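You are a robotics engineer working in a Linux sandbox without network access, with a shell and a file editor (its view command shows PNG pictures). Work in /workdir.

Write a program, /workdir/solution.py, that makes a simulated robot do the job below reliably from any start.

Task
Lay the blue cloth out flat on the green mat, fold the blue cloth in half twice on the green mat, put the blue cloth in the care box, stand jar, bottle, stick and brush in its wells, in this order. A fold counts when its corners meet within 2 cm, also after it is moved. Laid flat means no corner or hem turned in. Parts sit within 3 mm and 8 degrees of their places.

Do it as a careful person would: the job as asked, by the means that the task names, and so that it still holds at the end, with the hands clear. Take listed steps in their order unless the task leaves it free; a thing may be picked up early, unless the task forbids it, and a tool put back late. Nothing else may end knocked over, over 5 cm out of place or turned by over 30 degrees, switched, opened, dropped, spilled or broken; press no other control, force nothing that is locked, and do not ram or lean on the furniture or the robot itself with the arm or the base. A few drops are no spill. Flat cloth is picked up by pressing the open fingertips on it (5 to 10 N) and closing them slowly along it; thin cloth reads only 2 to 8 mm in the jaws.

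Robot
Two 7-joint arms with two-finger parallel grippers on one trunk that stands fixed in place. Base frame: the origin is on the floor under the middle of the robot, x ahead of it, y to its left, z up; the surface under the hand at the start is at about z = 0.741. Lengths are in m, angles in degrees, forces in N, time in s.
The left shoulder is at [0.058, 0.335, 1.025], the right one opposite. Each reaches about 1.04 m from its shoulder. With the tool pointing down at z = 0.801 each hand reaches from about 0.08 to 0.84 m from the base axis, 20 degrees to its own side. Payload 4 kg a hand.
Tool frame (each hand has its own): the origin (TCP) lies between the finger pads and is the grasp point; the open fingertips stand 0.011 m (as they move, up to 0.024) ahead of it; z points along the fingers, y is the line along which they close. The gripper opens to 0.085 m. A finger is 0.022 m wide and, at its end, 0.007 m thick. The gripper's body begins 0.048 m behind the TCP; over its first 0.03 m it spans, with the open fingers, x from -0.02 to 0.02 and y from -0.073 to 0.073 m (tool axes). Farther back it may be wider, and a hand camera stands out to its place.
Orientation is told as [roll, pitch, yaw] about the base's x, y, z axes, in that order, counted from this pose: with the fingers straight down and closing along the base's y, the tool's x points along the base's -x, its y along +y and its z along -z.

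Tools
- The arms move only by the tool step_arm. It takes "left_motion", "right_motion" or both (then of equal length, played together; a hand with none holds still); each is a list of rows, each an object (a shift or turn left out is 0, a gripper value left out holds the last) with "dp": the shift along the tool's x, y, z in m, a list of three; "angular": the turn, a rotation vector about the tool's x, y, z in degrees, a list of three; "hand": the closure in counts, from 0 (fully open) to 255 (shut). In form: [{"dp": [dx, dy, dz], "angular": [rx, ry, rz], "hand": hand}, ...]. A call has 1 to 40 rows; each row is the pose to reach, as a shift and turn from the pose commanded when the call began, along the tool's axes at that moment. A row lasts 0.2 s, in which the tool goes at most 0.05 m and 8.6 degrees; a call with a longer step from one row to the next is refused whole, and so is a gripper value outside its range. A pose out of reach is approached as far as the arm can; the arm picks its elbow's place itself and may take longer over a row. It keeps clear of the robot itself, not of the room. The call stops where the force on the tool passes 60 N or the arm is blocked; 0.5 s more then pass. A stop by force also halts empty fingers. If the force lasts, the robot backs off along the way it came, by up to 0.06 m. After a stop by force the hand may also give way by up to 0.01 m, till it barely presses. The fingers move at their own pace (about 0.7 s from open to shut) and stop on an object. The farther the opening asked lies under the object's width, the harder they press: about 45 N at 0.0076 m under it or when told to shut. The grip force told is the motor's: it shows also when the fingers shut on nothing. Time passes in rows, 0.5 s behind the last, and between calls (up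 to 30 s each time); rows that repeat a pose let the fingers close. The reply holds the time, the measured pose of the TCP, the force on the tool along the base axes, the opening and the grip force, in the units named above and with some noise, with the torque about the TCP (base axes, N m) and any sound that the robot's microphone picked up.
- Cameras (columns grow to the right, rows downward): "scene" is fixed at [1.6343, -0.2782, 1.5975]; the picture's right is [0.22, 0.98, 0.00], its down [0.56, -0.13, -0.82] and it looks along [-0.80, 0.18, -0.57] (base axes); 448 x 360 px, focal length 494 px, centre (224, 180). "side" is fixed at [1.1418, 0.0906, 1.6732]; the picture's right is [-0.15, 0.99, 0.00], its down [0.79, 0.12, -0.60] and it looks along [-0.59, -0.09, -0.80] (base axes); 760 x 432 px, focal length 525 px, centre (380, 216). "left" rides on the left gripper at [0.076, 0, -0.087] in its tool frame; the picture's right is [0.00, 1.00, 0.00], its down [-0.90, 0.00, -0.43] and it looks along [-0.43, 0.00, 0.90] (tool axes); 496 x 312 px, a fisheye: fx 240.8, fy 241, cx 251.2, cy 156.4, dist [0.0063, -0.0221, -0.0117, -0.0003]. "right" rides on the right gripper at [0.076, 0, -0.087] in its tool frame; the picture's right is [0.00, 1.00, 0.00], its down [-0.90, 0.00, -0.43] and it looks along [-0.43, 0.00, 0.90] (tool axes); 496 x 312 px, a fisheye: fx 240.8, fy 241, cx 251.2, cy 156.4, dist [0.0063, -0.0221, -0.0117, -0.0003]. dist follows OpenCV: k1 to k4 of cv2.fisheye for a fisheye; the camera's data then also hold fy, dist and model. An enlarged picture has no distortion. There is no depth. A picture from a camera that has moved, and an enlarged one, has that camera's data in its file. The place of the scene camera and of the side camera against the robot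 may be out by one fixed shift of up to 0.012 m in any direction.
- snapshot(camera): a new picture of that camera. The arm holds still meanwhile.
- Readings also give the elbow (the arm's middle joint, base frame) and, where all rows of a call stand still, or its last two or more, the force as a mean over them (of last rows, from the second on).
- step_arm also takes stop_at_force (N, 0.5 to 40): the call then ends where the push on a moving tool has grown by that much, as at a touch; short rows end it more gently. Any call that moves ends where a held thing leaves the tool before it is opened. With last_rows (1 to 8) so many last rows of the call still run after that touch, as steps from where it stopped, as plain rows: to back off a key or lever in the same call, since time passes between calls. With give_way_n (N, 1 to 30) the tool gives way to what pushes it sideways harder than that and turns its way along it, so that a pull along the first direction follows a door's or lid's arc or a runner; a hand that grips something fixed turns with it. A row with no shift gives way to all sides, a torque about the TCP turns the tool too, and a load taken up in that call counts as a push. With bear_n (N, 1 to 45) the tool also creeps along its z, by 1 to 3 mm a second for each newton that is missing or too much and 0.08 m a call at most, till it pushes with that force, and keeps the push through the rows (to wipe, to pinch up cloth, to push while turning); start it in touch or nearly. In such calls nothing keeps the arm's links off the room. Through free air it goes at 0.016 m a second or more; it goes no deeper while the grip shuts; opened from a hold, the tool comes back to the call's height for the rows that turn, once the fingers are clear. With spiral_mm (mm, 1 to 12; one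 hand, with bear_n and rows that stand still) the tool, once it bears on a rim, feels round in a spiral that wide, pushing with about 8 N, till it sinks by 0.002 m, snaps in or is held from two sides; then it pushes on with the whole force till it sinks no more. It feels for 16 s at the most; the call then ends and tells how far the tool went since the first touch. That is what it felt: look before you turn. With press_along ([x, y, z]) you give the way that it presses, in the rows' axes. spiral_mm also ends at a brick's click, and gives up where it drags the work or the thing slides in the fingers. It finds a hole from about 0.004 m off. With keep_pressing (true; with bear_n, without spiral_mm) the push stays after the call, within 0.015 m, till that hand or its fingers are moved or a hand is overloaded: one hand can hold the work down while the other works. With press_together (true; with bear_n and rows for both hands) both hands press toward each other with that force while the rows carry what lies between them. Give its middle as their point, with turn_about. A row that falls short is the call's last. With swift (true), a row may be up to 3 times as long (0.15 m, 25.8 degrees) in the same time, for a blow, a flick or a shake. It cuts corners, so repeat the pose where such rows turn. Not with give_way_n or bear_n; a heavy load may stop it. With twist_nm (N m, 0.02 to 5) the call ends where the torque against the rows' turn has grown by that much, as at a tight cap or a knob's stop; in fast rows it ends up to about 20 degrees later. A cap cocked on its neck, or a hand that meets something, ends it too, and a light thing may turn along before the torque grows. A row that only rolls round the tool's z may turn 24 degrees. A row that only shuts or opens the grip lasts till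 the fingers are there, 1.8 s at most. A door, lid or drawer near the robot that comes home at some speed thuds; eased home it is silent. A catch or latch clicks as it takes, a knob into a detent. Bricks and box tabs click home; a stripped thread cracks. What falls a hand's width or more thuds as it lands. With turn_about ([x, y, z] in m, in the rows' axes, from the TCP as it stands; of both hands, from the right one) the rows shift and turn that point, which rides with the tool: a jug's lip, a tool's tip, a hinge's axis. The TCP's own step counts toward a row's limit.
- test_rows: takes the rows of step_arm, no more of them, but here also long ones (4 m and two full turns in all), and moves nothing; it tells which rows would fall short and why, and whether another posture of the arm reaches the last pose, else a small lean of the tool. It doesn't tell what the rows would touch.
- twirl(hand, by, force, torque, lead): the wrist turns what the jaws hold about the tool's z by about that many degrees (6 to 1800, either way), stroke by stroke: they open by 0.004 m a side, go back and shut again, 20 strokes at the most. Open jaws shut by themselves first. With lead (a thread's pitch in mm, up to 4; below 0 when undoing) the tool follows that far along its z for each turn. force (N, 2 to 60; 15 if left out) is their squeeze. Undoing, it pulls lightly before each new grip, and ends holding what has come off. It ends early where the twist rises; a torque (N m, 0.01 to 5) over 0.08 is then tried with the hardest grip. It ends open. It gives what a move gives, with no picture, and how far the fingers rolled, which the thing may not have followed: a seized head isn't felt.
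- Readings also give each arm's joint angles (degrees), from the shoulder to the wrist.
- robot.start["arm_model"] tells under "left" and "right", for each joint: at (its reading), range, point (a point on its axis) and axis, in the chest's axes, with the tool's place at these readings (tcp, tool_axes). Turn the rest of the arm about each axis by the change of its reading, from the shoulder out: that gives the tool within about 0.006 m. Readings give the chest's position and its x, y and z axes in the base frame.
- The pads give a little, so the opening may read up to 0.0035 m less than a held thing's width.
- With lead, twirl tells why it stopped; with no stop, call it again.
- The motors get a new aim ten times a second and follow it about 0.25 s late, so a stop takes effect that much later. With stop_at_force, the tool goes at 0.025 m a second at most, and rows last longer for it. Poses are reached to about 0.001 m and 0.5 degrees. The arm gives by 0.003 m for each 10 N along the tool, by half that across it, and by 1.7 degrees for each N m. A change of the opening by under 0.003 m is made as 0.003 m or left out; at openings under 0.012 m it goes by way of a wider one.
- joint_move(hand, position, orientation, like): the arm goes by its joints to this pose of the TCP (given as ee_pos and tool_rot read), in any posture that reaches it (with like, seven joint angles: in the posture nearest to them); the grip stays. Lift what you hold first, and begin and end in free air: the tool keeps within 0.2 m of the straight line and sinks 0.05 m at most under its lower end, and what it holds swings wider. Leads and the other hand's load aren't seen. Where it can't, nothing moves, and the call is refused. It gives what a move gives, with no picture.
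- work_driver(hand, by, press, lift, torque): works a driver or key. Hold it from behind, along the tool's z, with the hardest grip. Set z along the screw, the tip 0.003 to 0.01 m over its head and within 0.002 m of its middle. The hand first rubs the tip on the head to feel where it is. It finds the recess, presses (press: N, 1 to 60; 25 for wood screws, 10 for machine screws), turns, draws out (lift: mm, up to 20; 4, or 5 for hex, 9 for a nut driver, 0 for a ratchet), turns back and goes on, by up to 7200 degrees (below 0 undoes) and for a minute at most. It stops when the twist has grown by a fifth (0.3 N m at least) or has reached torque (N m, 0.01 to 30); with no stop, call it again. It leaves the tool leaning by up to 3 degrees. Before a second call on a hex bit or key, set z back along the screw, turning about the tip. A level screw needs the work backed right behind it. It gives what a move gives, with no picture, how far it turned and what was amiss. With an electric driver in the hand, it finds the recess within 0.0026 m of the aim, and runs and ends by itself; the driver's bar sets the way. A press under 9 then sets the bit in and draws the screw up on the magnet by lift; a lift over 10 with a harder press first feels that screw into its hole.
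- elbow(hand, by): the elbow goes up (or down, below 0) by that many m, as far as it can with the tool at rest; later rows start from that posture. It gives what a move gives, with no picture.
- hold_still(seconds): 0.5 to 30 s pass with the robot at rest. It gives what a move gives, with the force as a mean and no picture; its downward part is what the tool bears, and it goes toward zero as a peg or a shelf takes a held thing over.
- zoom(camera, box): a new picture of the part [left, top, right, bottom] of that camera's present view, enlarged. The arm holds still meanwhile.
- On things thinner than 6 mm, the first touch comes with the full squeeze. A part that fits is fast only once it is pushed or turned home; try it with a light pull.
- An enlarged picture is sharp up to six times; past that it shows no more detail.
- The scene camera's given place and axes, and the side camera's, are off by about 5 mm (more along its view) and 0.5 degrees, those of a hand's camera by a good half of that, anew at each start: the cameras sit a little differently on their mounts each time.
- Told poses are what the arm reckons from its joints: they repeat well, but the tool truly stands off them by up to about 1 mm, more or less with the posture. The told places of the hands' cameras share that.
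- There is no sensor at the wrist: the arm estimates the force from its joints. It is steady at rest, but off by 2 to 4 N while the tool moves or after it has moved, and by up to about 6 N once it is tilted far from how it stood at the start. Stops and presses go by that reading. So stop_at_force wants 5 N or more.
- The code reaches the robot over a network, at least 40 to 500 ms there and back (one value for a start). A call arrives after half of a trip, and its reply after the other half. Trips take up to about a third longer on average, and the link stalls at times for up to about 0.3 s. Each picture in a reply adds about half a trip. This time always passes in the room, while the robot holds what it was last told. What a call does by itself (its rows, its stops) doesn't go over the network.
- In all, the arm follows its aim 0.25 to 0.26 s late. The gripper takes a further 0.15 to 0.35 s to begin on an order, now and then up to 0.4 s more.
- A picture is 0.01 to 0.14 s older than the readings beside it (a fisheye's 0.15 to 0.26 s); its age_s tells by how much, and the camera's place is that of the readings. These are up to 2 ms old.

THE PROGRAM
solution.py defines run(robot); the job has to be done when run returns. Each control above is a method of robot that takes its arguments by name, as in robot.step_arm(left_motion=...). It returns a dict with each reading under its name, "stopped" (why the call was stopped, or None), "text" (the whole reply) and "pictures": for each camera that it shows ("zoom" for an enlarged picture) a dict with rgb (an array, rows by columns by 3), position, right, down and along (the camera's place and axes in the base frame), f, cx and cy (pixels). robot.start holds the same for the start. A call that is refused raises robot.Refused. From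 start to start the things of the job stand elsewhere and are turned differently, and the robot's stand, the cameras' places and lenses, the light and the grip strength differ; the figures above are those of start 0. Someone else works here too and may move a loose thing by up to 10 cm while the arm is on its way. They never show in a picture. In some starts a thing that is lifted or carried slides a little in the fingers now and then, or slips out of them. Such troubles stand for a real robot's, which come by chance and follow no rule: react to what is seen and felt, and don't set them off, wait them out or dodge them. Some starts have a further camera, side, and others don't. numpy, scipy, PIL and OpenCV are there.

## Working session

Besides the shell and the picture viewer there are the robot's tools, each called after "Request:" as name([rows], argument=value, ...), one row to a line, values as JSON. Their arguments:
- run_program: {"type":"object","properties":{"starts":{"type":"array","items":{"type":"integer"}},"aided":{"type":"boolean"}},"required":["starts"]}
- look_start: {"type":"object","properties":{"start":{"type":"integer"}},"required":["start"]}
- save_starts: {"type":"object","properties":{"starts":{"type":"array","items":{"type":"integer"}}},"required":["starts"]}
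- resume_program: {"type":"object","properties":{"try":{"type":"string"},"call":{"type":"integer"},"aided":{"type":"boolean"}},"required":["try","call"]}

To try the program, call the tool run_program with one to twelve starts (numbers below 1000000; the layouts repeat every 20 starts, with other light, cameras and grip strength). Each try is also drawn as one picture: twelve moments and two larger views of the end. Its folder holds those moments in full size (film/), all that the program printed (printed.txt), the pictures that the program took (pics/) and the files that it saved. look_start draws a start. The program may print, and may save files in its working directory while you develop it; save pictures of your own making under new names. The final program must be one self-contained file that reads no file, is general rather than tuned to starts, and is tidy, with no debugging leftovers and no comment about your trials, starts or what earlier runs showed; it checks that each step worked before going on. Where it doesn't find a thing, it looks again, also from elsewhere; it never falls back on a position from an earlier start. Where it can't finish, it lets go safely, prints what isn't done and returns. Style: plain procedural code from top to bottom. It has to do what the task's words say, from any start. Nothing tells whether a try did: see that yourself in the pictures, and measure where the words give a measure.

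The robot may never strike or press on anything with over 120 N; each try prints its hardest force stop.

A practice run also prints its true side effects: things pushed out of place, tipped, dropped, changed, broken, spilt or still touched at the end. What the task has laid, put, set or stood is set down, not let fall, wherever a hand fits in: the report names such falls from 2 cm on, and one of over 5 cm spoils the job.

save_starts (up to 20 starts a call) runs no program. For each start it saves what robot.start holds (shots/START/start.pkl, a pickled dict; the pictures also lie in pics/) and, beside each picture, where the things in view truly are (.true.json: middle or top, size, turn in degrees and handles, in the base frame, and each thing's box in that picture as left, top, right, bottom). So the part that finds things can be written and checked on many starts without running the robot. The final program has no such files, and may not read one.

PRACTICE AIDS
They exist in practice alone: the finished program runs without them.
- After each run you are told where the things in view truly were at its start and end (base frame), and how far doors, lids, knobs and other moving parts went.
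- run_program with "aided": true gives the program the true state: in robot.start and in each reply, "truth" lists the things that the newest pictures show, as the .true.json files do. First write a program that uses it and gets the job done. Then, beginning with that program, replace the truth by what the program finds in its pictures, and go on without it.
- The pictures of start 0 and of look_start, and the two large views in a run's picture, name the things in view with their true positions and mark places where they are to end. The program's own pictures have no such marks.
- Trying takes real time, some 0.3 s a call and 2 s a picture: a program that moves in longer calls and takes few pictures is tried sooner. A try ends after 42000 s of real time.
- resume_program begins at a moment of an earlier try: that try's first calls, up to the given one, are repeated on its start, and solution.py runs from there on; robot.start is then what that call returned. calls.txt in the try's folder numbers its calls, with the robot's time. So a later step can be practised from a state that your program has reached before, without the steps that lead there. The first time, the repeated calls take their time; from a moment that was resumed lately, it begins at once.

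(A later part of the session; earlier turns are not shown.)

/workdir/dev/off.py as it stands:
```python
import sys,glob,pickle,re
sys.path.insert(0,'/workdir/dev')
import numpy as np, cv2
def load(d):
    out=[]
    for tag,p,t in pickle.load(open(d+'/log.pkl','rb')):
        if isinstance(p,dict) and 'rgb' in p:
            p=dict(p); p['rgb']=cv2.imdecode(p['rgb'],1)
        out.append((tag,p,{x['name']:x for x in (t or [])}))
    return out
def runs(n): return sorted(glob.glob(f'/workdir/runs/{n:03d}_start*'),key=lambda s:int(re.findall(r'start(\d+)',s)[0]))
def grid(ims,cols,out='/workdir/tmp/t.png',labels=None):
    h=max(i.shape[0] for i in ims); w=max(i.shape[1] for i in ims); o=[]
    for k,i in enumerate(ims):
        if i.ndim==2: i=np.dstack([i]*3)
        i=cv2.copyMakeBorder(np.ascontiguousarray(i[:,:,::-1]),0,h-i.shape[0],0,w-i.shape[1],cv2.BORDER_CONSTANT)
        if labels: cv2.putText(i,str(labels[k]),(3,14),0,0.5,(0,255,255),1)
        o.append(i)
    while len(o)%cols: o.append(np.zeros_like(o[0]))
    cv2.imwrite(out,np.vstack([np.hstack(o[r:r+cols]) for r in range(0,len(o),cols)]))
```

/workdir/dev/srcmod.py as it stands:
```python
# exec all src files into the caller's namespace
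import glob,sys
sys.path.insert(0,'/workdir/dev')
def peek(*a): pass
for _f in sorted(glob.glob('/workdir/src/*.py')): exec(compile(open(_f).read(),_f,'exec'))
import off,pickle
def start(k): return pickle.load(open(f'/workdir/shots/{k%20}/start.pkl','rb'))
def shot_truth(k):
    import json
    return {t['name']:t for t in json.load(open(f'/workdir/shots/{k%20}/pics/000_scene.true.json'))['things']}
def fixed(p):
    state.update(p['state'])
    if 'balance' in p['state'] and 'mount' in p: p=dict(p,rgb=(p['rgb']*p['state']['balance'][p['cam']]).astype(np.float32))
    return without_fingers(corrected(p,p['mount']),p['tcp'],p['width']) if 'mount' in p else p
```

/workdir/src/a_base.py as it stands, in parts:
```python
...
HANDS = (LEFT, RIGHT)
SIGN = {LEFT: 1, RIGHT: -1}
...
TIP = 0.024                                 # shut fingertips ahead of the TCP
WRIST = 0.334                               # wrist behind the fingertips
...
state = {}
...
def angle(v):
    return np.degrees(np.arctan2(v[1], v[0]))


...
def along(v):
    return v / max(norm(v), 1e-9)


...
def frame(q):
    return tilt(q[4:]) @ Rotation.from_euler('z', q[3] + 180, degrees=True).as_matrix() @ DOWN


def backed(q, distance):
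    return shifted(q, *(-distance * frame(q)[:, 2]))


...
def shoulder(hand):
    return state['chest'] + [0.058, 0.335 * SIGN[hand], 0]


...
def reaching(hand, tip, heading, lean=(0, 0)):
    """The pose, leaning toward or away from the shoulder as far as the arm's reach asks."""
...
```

View /workdir/tmp/t.png

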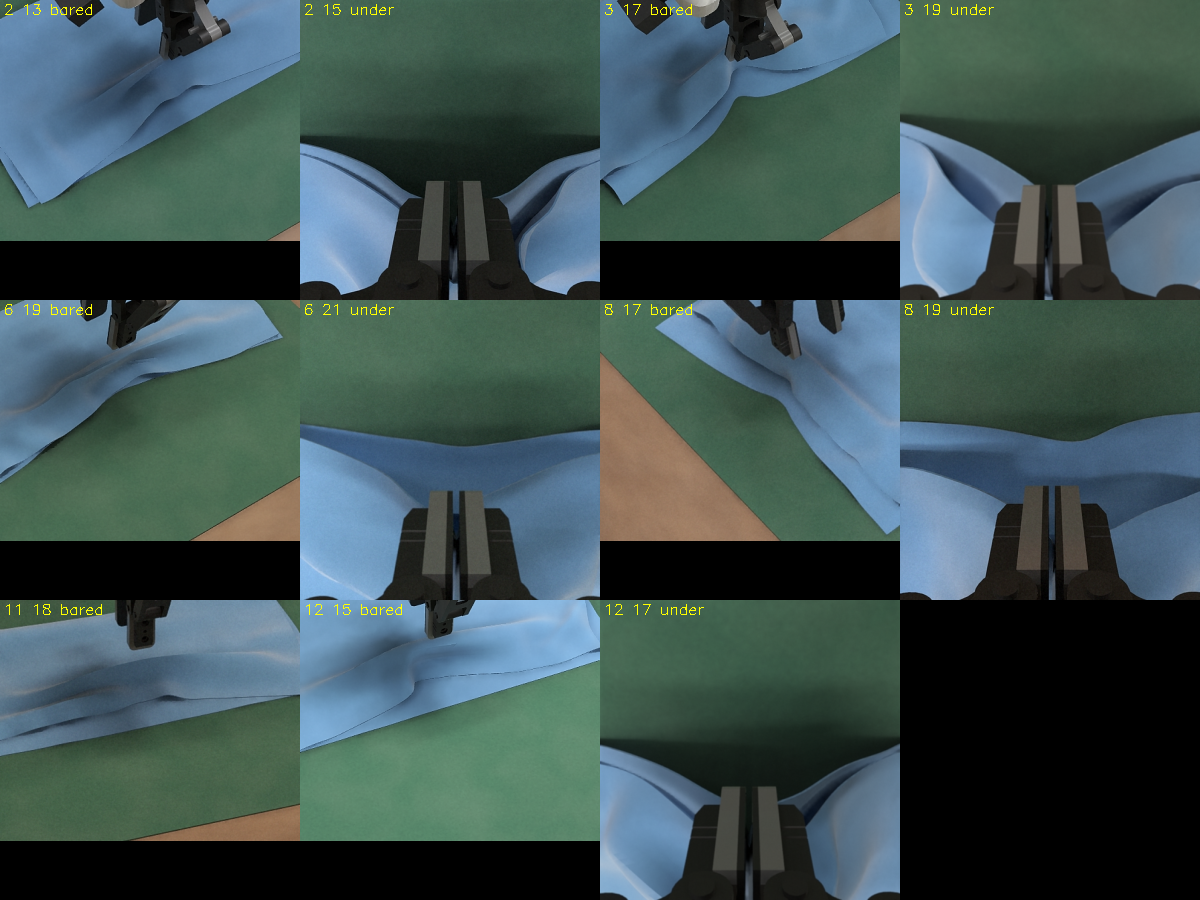

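```bash
cd /workdir; cut -c1-230 runs/029_start27/printed.txt | head -24; cut -c1-120 runs/029_start27/steps.txt | sed -n 14,44p; echo; cut -c1-200 runs/029_start30/printed.txt | head -16
```

```text
  ! 39.9 slide/bear None ['row 8 (row 8: joint 1 at its end (1 is at the shoulder); short by 0.016 m and 1.0 degrees)']
  ! 43.9 let_go/lift None ['row 1 (row 1: joint 1 at its end (1 is at the shoulder); short by 0.012 m and 0.0 degrees)']
  ! 47.7 spread_cloth/look_at_cloth None ['row 2 (row 2: joint 1 at its end (1 is at the shoulder); short by 0.065 m and 0.0 degrees)']
  ! 51.9 spread_cloth/look_at_cloth None ['row 1 (row 1: joint 1 at its end (1 is at the shoulder); short by 0.01 m and 0.0 degrees)']
  ! 56.1 spread_cloth/look_at_cloth None ['row 1 (row 1: joint 1 at its end (1 is at the shoulder); short by 0.016 m and 0.0 degrees)']
  ! 60.3 spread_cloth/look_at_cloth None ['row 1 (row 1: joint 1 at its end (1 is at the shoulder); short by 0.017 m and 0.0 degrees)']
  ! 82.7 spread_cloth/haul None ['row 3 (row 3: joint 1 at its end (1 is at the shoulder); short by 0.019 m and 2.0 degrees)']
  ! 86.6 let_go/lift None ['row 2 (row 2: joint 1 at its end (1 is at the shoulder); short by 0.012 m and 0.0 degrees)']
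  ! 90.2 spread_cloth/look_at_cloth None ['row 1 (row 1: joint 1 at its end (1 is at the shoulder); short by 0.01 m and 0.0 degrees)']
  ! 94.6 spread_cloth/look_at_cloth None ['row 1 (row 1: joint 1 at its end (1 is at the shoulder); short by 0.009 m and 0.0 degrees)']
  ! 98.9 spread_cloth/look_at_cloth None ['row 1 (row 1: joint 1 at its end (1 is at the shoulder); short by 0.015 m and 0.0 degrees)']
  ! 103.2 spread_cloth/look_at_cloth None ['row 1 (row 1: joint 1 at its end (1 is at the shoulder); short by 0.022 m and 0.0 degrees)']
  ! 113.4 pinch/land None ['row 3 (row 3: joint 1 at its end (1 is at the shoulder); short by 0.01 m and 1.0 degrees)']
  ! 114.6 let_go/lift None ['row 2 (row 2: joint 1 at its end (1 is at the shoulder); short by 0.012 m and 0.0 degrees)']
  ! 118.5 spread_cloth/look_at_cloth None ['row 1 (row 1: joint 1 at its end (1 is at the shoulder); short by 0.01 m and 0.0 degrees)']
  ! 122.7 spread_cloth/look_at_cloth None ['row 1 (row 1: joint 1 at its end (1 is at the shoulder); short by 0.01 m and 1.0 degrees)']
  ! 127.0 spread_cloth/look_at_cloth None ['row 1 (row 1: joint 1 at its end (1 is at the shoulder); short by 0.016 m and 0.0 degrees)']
  ! 131.3 spread_cloth/look_at_cloth None ['row 1 (row 1: joint 1 at its end (1 is at the shoulder); short by 0.021 m and 0.0 degrees)']
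  ! 137.3 haul/land None ['row 1 (row 1: joint 1 at its end (1 is at the shoulder); short by 0.016 m and 0.0 degrees)']
  ! 159.3 pinch/land None ['row 5 (row 5: joint 1 at its end (1 is at the shoulder); short by 0.059 m and 3.0 degrees)']
  ! 175.0 pinch/land None ['row 4 (row 4: joint 1 at its end (1 is at the shoulder); short by 0.009 m and 1.0 degrees)']
  ! 192.9 haul/land None ['row 4 (row 4: joint 1 at its end (1 is at the shoulder); short by 0.029 m and 2.0 degrees)']
cloth_part 200.3 the cloth could not be laid flat
[] (0.271, 170.9)
21 33.6 elbow land/raise_elbows L[0.6982, 0.1838, 0.8088] 0.0 R[0.4364, -0.4289, 1.063] 0.0851 e-0.3309 None [[0.593, 0.
22 34.7 elbow land/raise_elbows L[0.6982, 0.1838, 0.8087] 0.0 R[0.4363, -0.4289, 1.063] 0.0851 e-0.3309 None [[0.593, 0.
23 36.0 step_arm haul/land L[0.6981, 0.1831, 0.7697] 0.0 R[0.4363, -0.4289, 1.063] 0.0851 e-0.3309 None [[0.593, 0.257, 
24 37.5 step_arm press/bear L[0.6988, 0.1831, 0.7651] 0.0 R[0.4362, -0.4289, 1.0631] 0.0851 e-0.3309 None [[0.593, 0.257
25 39.9 step_arm slide/bear L[0.6509, 0.0914, 0.7667] 0.0 R[0.4361, -0.429, 1.0631] 0.0851 e-0.3309 None [[0.596, 0.261,
26 41.2 step_arm spread_cloth/let_go L[0.6497, 0.0897, 0.7706] 0.0 R[0.4361, -0.429, 1.0631] 0.0851 e-0.3309 None [[0.59
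27 42.9 step_arm let_go/set_grip L[0.6498, 0.0898, 0.7708] 0.0299 R[0.4361, -0.4289, 1.0631] 0.0851 e-0.3309 None [[0.59
28 43.9 step_arm let_go/lift L[0.6498, 0.0898, 0.7708] 0.0299 R[0.4361, -0.429, 1.0631] 0.0851 e-0.3309 None [[0.597, 0.
29 44.9 elbow look_at_cloth/raise_elbows L[0.6499, 0.0898, 0.7708] 0.0299 R[0.4361, -0.429, 1.0631] 0.0851 e-0.3309 None
30 46.0 elbow look_at_cloth/raise_elbows L[0.6499, 0.0898, 0.7708] 0.0299 R[0.4361, -0.429, 1.0631] 0.0851 e-0.3309 None
31 47.7 step_arm spread_cloth/look_at_cloth L[0.651, 0.0925, 0.8031] 0.0851 R[0.4361, -0.4289, 1.0631] 0.0851 e-0.3309 N
34 49.9 elbow look_at_cloth/raise_elbows L[0.6509, 0.0925, 0.803] 0.0851 R[0.4361, -0.429, 1.0631] 0.0851 e-0.3309 None 
35 51.0 elbow look_at_cloth/raise_elbows L[0.6509, 0.0925, 0.8029] 0.0851 R[0.4361, -0.4289, 1.0631] 0.0851 e-0.3309 Non
36 51.9 step_arm spread_cloth/look_at_cloth L[0.6523, 0.0945, 0.8228] 0.0851 R[0.4361, -0.4289, 1.0631] 0.0851 e-0.3309 
39 54.1 elbow look_at_cloth/raise_elbows L[0.6522, 0.0943, 0.8228] 0.0851 R[0.4361, -0.4289, 1.0631] 0.0851 e-0.3309 Non
40 55.2 elbow look_at_cloth/raise_elbows L[0.6522, 0.0943, 0.8228] 0.0851 R[0.4361, -0.429, 1.0631] 0.0851 e-0.3309 None
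41 56.1 step_arm spread_cloth/look_at_cloth L[0.6526, 0.0952, 0.8361] 0.0851 R[0.4361, -0.429, 1.0631] 0.0851 e-0.3309 N
44 58.3 elbow look_at_cloth/raise_elbows L[0.6526, 0.0949, 0.8366] 0.0851 R[0.4361, -0.4289, 1.0631] 0.0851 e-0.3309 Non
45 59.3 elbow look_at_cloth/raise_elbows L[0.6526, 0.0949, 0.8366] 0.0851 R[0.4361, -0.4289, 1.0631] 0.0851 e-0.3309 Non
46 60.3 step_arm spread_cloth/look_at_cloth L[0.6531, 0.0968, 0.8487] 0.0851 R[0.4361, -0.4289, 1.0631] 0.0851 e-0.3309 
49 62.8 step_arm spread_cloth/haul L[0.653, 0.0967, 0.8486] 0.0851 R[0.4355, -0.4298, 1.0647] 0.0851 e-0.3309 None [[0.5
50 63.9 elbow land/raise_elbows L[0.653, 0.0967, 0.8486] 0.0851 R[0.4356, -0.4297, 1.0646] 0.0851 e-0.3309 None [[0.597,
51 65.0 elbow land/raise_elbows L[0.653, 0.0967, 0.8486] 0.0851 R[0.4356, -0.4297, 1.0646] 0.0851 e-0.3309 None [[0.597,
52 66.1 step_arm pinch/land L[0.6567, 0.1136, 0.8066] 0.04 R[0.4355, -0.4297, 1.0646] 0.0851 e-0.3309 None [[0.597, 0.26
53 67.8 elbow land/raise_elbows L[0.6574, 0.1134, 0.8072] 0.04 R[0.4356, -0.4297, 1.0646] 0.0851 e-0.3309 None [[0.597, 
54 68.8 elbow land/raise_elbows L[0.6571, 0.1134, 0.8067] 0.04 R[0.4356, -0.4297, 1.0646] 0.0851 e-0.3309 None [[0.597, 
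55 70.2 step_arm pinch/land L[0.6574, 0.1132, 0.7679] 0.04 R[0.4355, -0.4297, 1.0646] 0.0851 e-0.3309 None [[0.597, 0.26
56 71.8 step_arm press/bear L[0.6578, 0.1132, 0.7652] 0.0405 R[0.4353, -0.4297, 1.0647] 0.0851 e-0.3309 None [[0.597, 0.
57 79.5 step_arm knead/bear L[0.6594, 0.1123, 0.7668] 0.004 R[0.4354, -0.4298, 1.0647] 0.0851 e-0.3309 None [[0.599, 0.2
58 81.1 step_arm pinch/lift L[0.6574, 0.1133, 0.7806] 0.002 R[0.4356, -0.4297, 1.0646] 0.0851 e-0.3309 None [[0.599, 0.2
59 82.7 step_arm spread_cloth/haul L[0.6444, 0.0861, 0.7804] 0.002 R[0.4356, -0.4297, 1.0646] 0.0851 e-0.3309 None [[0.6

  ! 68.8 shake_out/tauten stopped in row 4 (left hand): the held thing left the tool; the comman 
  ! 154.3 pinch/lift stopped in row 2 (right hand): the held thing left the tool; the comma 
  ! 242.3 smooth/look_at_cloth None ['row 1 (row 1: the arm would meet the other arm; short by 0.004 m and 0.0 degrees)']
  ! 247.4 smooth/look_at_cloth None ['row 1 (row 1: the arm would meet the other arm; short by 0.027 m and 0.0 degrees)']
  ! 252.3 smooth/look_at_cloth None ['row 1 (row 1: the arm would meet the other arm; short by 0.016 m and 0.0 degrees)']
  ! 257.1 smooth/look_at_cloth None ['row 1 (row 1: the arm would meet the other arm; short by 0.023 m and 0.0 degrees)']
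  ! 262.7 pinch/land None ['row 1 (row 1: the arm would meet the other arm; short by 0.027 m and 0.0 degrees)']
  ! 266.7 spread_cloth/look_at_cloth None ['row 1 (row 1: the arm would meet the other arm; short by 0.027 m and 0.0 degrees)']
  ! 271.6 spread_cloth/look_at_cloth None ['row 1 (row 1: the arm would meet the other arm; short by 0.032 m and 0.0 degrees)']
  ! 276.6 spread_cloth/look_at_cloth None ['row 1 (row 1: the arm would meet the other arm; short by 0.032 m and 0.0 degrees)']
  ! 281.9 spread_cloth/look_at_cloth None ['row 1 (row 1: the arm would meet the other arm; short by 0.032 m and 0.0 degrees)']
  ! 287.4 pinch/land None ['row 1 (row 1: the arm would meet the other arm; short by 0.033 m and 0.0 degrees)']
cloth_part 287.4 the cloth could not be laid flat
[] (0.274, 217.3)
```

```bash
cd /workdir; cut -c1-125 runs/029_start27/steps.txt | sed -n 7,15p; ls runs/029_start27; sed -n 17,26p runs/029_start27/calls.txt | cut -c1-200; python3 - <<'E'
import pickle,numpy as np
for s in (0,7):
    S=pickle.load(open(f'shots/{s}/start.pkl','rb'))
    print(S['left_joint angles'],S['right_joint angles'],S['left_ee_pos'],S['left_elbow'],S['right_elbow'])
for h in ('left','right'):
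    print([(j['range'],np.round(j['axis'],2).tolist()) for j in (S['arm_model'][h]['joints'] if 'joints' in S['arm_model'][h] else [])]); print(S['arm_model'][h].keys() if isinstance(S['arm_model'][h],dict) else S['arm_model'][h])
import glob
print([ (pickle.load(open(f'shots/{s}/start.pkl','rb'))['left_joint angles'][:3]) for s in range(20)])
print([ (pickle.load(open(f'shots/{s}/start.pkl','rb'))['right_joint angles'][:3]) for s in range(20)])
E
cat dev/fake.py | head -70
```

```text
13 19.0 elbow look_at_cloth/raise_elbows L[0.5699, 0.1259, 1.0652] 0.0851 R[0.5692, -0.2138, 1.0651] 0.0851 e-0.1309 None [[0
14 21.8 elbow look_at_cloth/raise_elbows L[0.5698, 0.1259, 1.0652] 0.0851 R[0.5698, -0.2136, 1.0651] 0.0851 e-0.2502 None [[0
15 22.9 elbow look_at_cloth/raise_elbows L[0.5699, 0.1259, 1.0651] 0.0851 R[0.5697, -0.2136, 1.0648] 0.0851 e-0.2502 None [[0
16 25.9 step_arm spread_cloth/look_at_cloth L[0.6705, 0.2531, 1.112] 0.0851 R[0.4351, -0.4295, 1.064] 0.0851 e-0.332 None [[0
18 27.7 step_arm spread_cloth/haul L[0.6705, 0.2531, 1.1121] 0.0851 R[0.4354, -0.4292, 1.0639] 0.0851 e-0.3312 None [[0.593, 
19 30.3 elbow land/raise_elbows L[0.6706, 0.2529, 1.1122] 0.0851 R[0.4355, -0.4292, 1.0639] 0.0851 e-0.3312 None [[0.593, 0.2
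20 32.5 step_arm haul/land L[0.698, 0.183, 0.8084] 0.0 R[0.4364, -0.4288, 1.063] 0.0851 e-0.3309 None [[0.593, 0.257, 0.741],
21 33.6 elbow land/raise_elbows L[0.6982, 0.1838, 0.8088] 0.0 R[0.4364, -0.4289, 1.063] 0.0851 e-0.3309 None [[0.593, 0.257, 
22 34.7 elbow land/raise_elbows L[0.6982, 0.1838, 0.8087] 0.0 R[0.4363, -0.4289, 1.063] 0.0851 e-0.3309 None [[0.593, 0.257, 
calls.txt
film
film.png
log.pkl
notes.txt
pics
printed.txt
solution.py
steps.txt
17 26.1 s zoom
18 27.7 s step_arm
19 30.3 s elbow
20 32.5 s step_arm
21 33.6 s elbow
22 34.7 s elbow
23 36.0 s step_arm
24 37.5 s step_arm
25 39.9 s step_arm
26 41.2 s step_arm
[-19.5, 18.2, -36.1, 89.4, 10.9, 75.9, 162.0] [22.6, 23.9, -17.9, 71.6, 7.2, 85.5, 140.4] [0.4671, 0.2784, 1.0412] [0.1781, 0.379, 1.4261] [0.218, -0.2701, 1.41]
[30.2, 28.0, 51.4, 87.1, -22.3, 75.6, -156.4] [4.3, 18.2, -31.9, 80.0, 9.5, 84.5, 144.2] [0.5199, 0.3502, 1.0041] [0.239, 0.235, 1.3942] [0.188, -0.3269, 1.4258]
[]
dict_keys(['at', 'range', 'point', 'axis', 'slides', 'tcp', 'tool_axes'])
[]
dict_keys(['at', 'range', 'point', 'axis', 'slides', 'tcp', 'tool_axes'])
[[-19.5, 18.2, -36.1], [22.4, 18.7, 46.5], [-21.3, 29.6, -51.5], [-29.5, 18.8, -50.2], [-12.2, 23.7, -38.2], [-32.2, 42.8, -68.0], [-10.8, 27.1, -40.6], [30.2, 28.0, 51.4], [-16.2, 37.4, -62.6], [-9.3, 27.7, -42.2], [-14.9, 33.1, -46.0], [-21.2, 23.7, -49.7], [-37.0, 34.8, -65.0], [38.0, 29.0, 62.6], [-10.4, 27.6, -41.0], [28.8, 26.9, 49.8], [29.4, 24.0, 53.7], [3.2, 34.9, 46.7], [-16.1, 23.3, -43.4], [-52.6, 28.6, -84.0]]
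[[22.6, 23.9, -17.9], [14.0, 36.4, -25.7], [3.1, 19.0, -34.3], [-0.8, 19.5, -39.4], [2.9, 32.9, -35.1], [-13.2, 29.8, -49.9], [-23.0, 32.0, -63.2], [4.3, 18.2, -31.9], [-34.6, 36.2, -77.7], [-10.2, 17.6, -45.6], [-2.6, 33.0, -40.8], [-4.5, 30.1, -40.8], [12.4, 20.6, -25.4], [1.5, 32.2, -34.9], [-17.7, 27.8, -52.2], [41.0, 17.4, -3.5], [5.6, 34.4, -32.5], [16.6, 22.1, -22.7], [1.1, 22.2, -39.5], [38.5, 17.0, -6.3]]
# kinematic stand-in: python3 dev/fake.py [layout] ; runs solution.py against a drawn table
import sys,pickle,json,os,numpy as np,cv2
from scipy.spatial.transform import Rotation as Rot
sys.path.insert(0,'/workdir'); os.chdir('/workdir/tmp')
import solution as S
K=int(sys.argv[1]) if len(sys.argv)>1 else 0
st=pickle.load(open(f'/workdir/shots/{K}/start.pkl','rb')); T={t['name']:t for t in json.load(open(f'/workdir/shots/{K}/pics/000_scene.true.json'))['things']}
mat=np.array(T['green mat']['top'][:2]); D=np.diag([-1.,1,-1])
def rect(c,a,b,deg=0):
    e=S.unit(deg); n=S.square_to(e); return np.array([c+e*a*i+n*b*j for i,j in((-1,-1),(1,-1),(1,1),(-1,1))])
class Fake:
    class Refused(Exception): pass
    def __init__(s):
        s.start=dict(st,truth=list(T.values())); s.t=0
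        s.p={h:np.array(st[h+'_ee_pos']) for h in S.HANDS}; s.R={h:Rot.from_euler('xyz',st[h+'_tool_rot'],degrees=True).as_matrix()@D for h in S.HANDS}
        s.head={h:180*round((S.angle(s.p[h][:2]-[.058,.335*S.SIGN[h]])-S.SIGN[h]*(8+st[h+'_joint angles'][6]))/180) for h in S.HANDS}; s.w={h:0.085 for h in S.HANDS}; s.n=0; s.has={}; s.items={n:np.r_[T[v]['centre'][:2],0.741] for n,v in S.NAMES.items()}
        c=np.array(T['blue cloth']['own_corners'])[:,:2]; s.poly=np.array([c[3],c[3]+[0.08,-0.03],c[3]+[0.16,-0.01],c[2],c[0]+[0.03,0.04],c[0],c[1]])
    def reply(s,stopped=None):
        r={'time':round(s.t,1),'stopped':stopped,'text':'','truth':list(T.values())}
        for h in S.HANDS:
            r[h+'_ee_pos']=s.p[h].tolist(); r[h+'_tool_rot']=Rot.from_matrix(s.R[h]@D).as_euler('xyz',degrees=True).tolist(); r[h+'_grip_width']=s.w[h]; r[h+'_grip_force']=30.; r[h+'_contact_force']=[0,0,0]; r[h+'_torque']=[0,0,0]; r[h+'_elbow']=((S.shoulder(h)+s.p[h]-0.31*s.R[h][:,2])/2+[0,0,0.3]).tolist() if 'chest' in S.state else [0,0,0]
            r[h+'_joint angles']=[0]*6+[S.SIGN[h]*(S.bearing(h,s.p[h])-s.head[h])-8]
        return r
    def step_arm(s,**kw):
        s.n+=1; k=3 if kw.get('swift') else 1; ns=set(); who=[]; fr=sys._getframe(1)
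        while fr: who.append(fr.f_code.co_name); fr=fr.f_back
        for h in S.HANDS:
            rows=kw.get(h+'_motion')
            if not rows: continue
            json.dumps(rows); ns.add(len(rows)); p0,R0=s.p[h],s.R[h]; warn=None
            for i,row in enumerate(rows):
                p=p0+R0@row.get('dp',[0,0,0]); R=R0@Rot.from_rotvec(row.get('angular',[0,0,0]),degrees=True).as_matrix()
                d=np.linalg.norm(p-s.p[h]); a=np.degrees(Rot.from_matrix(s.R[h].T@R).magnitude())
                if d>0.05*k or a>8.6*k: raise Fake.Refused(f'row {i} {d} {a} {who[:6]}')
                pp=s.p[h]; s.p[h],s.R[h]=p,R; z=R[:,2]; lean=S.along(z[:2])*np.degrees(np.arctan2(np.hypot(*z[:2]),-z[2]))
                s.head[h]+=S.wrap(S.angle(S.tilt(lean).T@R[:,0])-s.head[h]); w=np.linalg.norm(p-0.31*z-S.shoulder(h))
                if not 0.295<w<0.72: warn=f'stretch {w:.3f}'
                if abs(s.head[h]-S.bearing(h,p))>166: warn=f'heading {s.head[h]:.0f}'
                if s.has.get(h): s.items[s.has[h]]=s.items[s.has[h]]+p-pp
                if 'hand' in row:
                    want=0.085*(1-row['hand']/255); lim=s.held(h,who); s.w[h]=max(want,lim); s.has[h]=s.near if want<lim else None
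            if warn: print('  fake:',h,warn,[n for n in who[1:9] if n not in('f','call','step','move')])
        assert len(ns)==1 and max(ns)<=40; s.t+=0.2*max(ns)+0.6
        c=S.on_mat([0.58,0],0.02)
        if 'haul' in who and 'slide' in who: s.poly=S.on_mat([0.5,0],0.02)+np.array([[-0.08,-0.16],[0.22,-0.07],[0.12,0.22],[-0.1,0.15],[-0.13,0.05]])
        if 'stretch_out' in who and 'lift' in who: s.poly=rect(c,0.158,0.158,2)
        if 'lay' in who or 'stow_cloth' in who:
            if 'fold_once' in who: s.poly=rect(S.on_mat([0.52,-0.1],[0.105,0.035]),0.078,0.157,1)
            elif 'fold_twice' in who: s.poly=rect(S.on_mat([0.6,0],[0.045,0.04]),0.08,0.08,45)
            elif 'stow_cloth' in who: s.poly=rect(mat+[0.005,-0.345],0.08,0.08,0)
            else: s.poly=rect(c,0.158,0.158,2); s.poly[K%4]+=(c-s.poly[K%4])*([0.18,0.02] if K%3 else [0.02,0.18])
        return s.reply()
    def held(s,h,who):
        tip=s.p[h]+0.012*s.R[h][:,2]
        for n,I in s.items.items():
            if s.has.get(h)==n or (np.linalg.norm(tip[:2]-I[:2])<0.012 and I[2]<tip[2]<I[2]+0.06): s.near=n; return S.width_of(n)
        s.near=None
        return 0.003 if tip[2]<0.78 or s.w[h]<0.004 else 0
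    def elbow(s,hand,by): s.t+=1.5; return s.reply()
    def hold_still(s,seconds): s.t+=seconds; return s.reply()
    def cam(s,c):
        p=dict(st['pictures'][c])
        if c in S.HANDS: R=s.R[c]; p.update(position=s.p[c]+R@S.CAMERA,right=R@[0,1,0],down=R@[-0.902,0,-0.431],along=R@[-0.431,0,0.902])
        return p
    def rays(s,p,u,v):
        x=(u-p['cx'])/p['f']; y=(v-p['cy'])/p['f']; z=np.ones_like(x)
        if p.get('model')=='fisheye':
            r=np.hypot(x,y)+1e-9; th=r
            for _ in range(5): th=r/np.polyval([*p['dist'][::-1],1],np.minimum(th,1.2)**2)
            x,y,z=x/r*np.sin(th),y/r*np.sin(th),np.cos(th)
```

```bash
cd /workdir; cat > tmp/fk.py <<'E'
import sys; sys.path.insert(0,'/workdir/dev')
from srcmod import *
import pickle
S=pickle.load(open('/workdir/shots/7/start.pkl','rb')); state.update(chest=np.array(S['chest position']),table=0.741,mat=np.array([0.6,0]))
def fk(h,j):
    M=S['arm_model'][h]; P=np.array(M['point']+[M['tcp']],float); A=np.vstack([M['axis'],M['tool_axes']])
    for k in range(7):
        R=Rotation.from_rotvec(A[k]*(j[k]-M['at'][k]),degrees=True); P[k+1:]=P[k]+R.apply(P[k+1:]-P[k]); A[k+1:]=R.apply(A[k+1:])
    return P+state['chest'],A
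for h in HANDS:
    M=S['arm_model'][h]; print(h,M['range']); print(np.round(M['point'],3).tolist(),np.round(M['axis'],2).tolist())
    for tip,hd,sw in (([.44,.42,1.04],0,0),([.44,.42,1.04],0,20),([.65,.09,.745],-22,0),([.65,.09,.745],-22,-20),([.65,.09,.745],-22,20),([.45,-.05,.745],0,0),([.45,-.05,.745],0,-20),([.45,-.05,.745],0,20),([.5,.17,1.02],-90,0)):
        tip=np.array(tip)*[1,SIGN[h],1]; q=reaching(h,tip,hd*SIGN[h])
        def f(j):
            P,A=fk(h,j); line=along(backed(q,WRIST)[:3]-shoulder(h)); side=along(np.cross([0,0,1],line)); e=P[3]-shoulder(h)
            return np.r_[P[7]-backed(q,TIP)[:3],(A[7:]-frame(q).T).ravel(),(SIGN[h]*angle([e@np.cross(line,side),e@side])-sw)/100]
        r=least_squares(f,[0,25,0,85,0,80,0.]); print(tip,hd,sw,np.round(r.x),round(r.cost,5))
E
python3 tmp/fk.py
```

```text
left [[-175.0, 175.0], [-126.0, 126.0], [-175.0, 175.0], [2.0, 145.0], [-175.0, 175.0], [-117.0, 117.0], [-175.0, 175.0]]
[[0.06, 0.33, -0.128], [0.063, 0.335, 0.0], [0.151, 0.29, 0.186], [0.238, 0.235, 0.369], [0.426, 0.31, 0.315], [0.52, 0.351, 0.289], [0.52, 0.35, 0.121]] [[0.0, 0.0, -1.0], [0.5, 0.86, 0.0], [0.41, -0.24, 0.88], [-0.28, 0.89, 0.37], [0.89, 0.39, -0.25], [-0.4, 0.92, -0.0], [0.0, -0.0, -1.0]]
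[0.44 0.42 1.04] 0 0 [-13.  11.   1.  90.  -0.  78.  14.] 0.0
[0.44 0.42 1.04] 0 20 [-54.  19. -55.  89.  15.  80.  -2.] 0.0
[0.65  0.09  0.745] -22 0 [23. 60.  2. 60. -2. 60.  1.] 0.0
[0.65  0.09  0.745] -22 -20 [ 32.  61.  24.  61. -24.  63.  14.] 0.0
[0.65  0.09  0.745] -22 20 [ 13.  62. -21.  59.  21.  62. -12.] 0.0
[ 0.45  -0.05   0.745] 0 0 [ 45.  49.   2.  85.  -2.  46. -43.] 0.0
[ 0.45  -0.05   0.745] 0 -20 [ 59.  52.  27.  86. -28.  50. -23.] 0.0
[ 0.45  -0.05   0.745] 0 20 [ 31.  52. -24.  84.  25.  49. -63.] 0.0
[0.5  0.17 1.02] -90 0 [21. 22.  2. 79. -1. 79. 71.] 0.0
right [[-175.0, 175.0], [-126.0, 126.0], [-175.0, 175.0], [2.0, 145.0], [-175.0, 175.0], [-117.0, 117.0], [-175.0, 175.0]]
[[0.06, -0.33, -0.128], [0.06, -0.335, 0.0], [0.126, -0.337, 0.2], [0.188, -0.327, 0.401], [0.353, -0.2, 0.382], [0.439, -0.138, 0.372], [0.439, -0.138, 0.204]] [[0.0, 0.0, 1.0], [-0.08, 1.0, 0.0], [-0.31, -0.02, -0.95], [-0.56, 0.81, 0.17], [-0.81, -0.58, 0.1], [-0.58, 0.81, 0.0], [-0.0, -0.0, 1.0]]
[ 0.44 -0.42  1.04] 0 0 [-12.  11.   1.  90.  -0.  78.  14.] 0.0
[ 0.44 -0.42  1.04] 0 20 [-54.  19. -55.  89.  15.  80.  -2.] 0.0
[ 0.65  -0.09   0.745] -22 0 [23. 60.  2. 60. -2. 60.  1.] 0.0
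[ 0.65  -0.09   0.745] -22 -20 [ 32.  61.  24.  61. -24.  63.  14.] 0.0
[ 0.65  -0.09   0.745] -22 20 [ 13.  62. -21.  59.  21.  62. -12.] 0.0
[0.45  0.05  0.745] 0 0 [ 45.  49.   2.  85.  -2.  46. -43.] 0.0
[0.45  0.05  0.745] 0 -20 [ 60.  52.  27.  86. -28.  50. -23.] 0.0
[0.45  0.05  0.745] 0 20 [ 31.  52. -24.  84.  25.  49. -63.] 0.0
[ 0.5  -0.17  1.02] -90 0 [21. 22.  2. 79. -1. 79. 71.] 0.0
```

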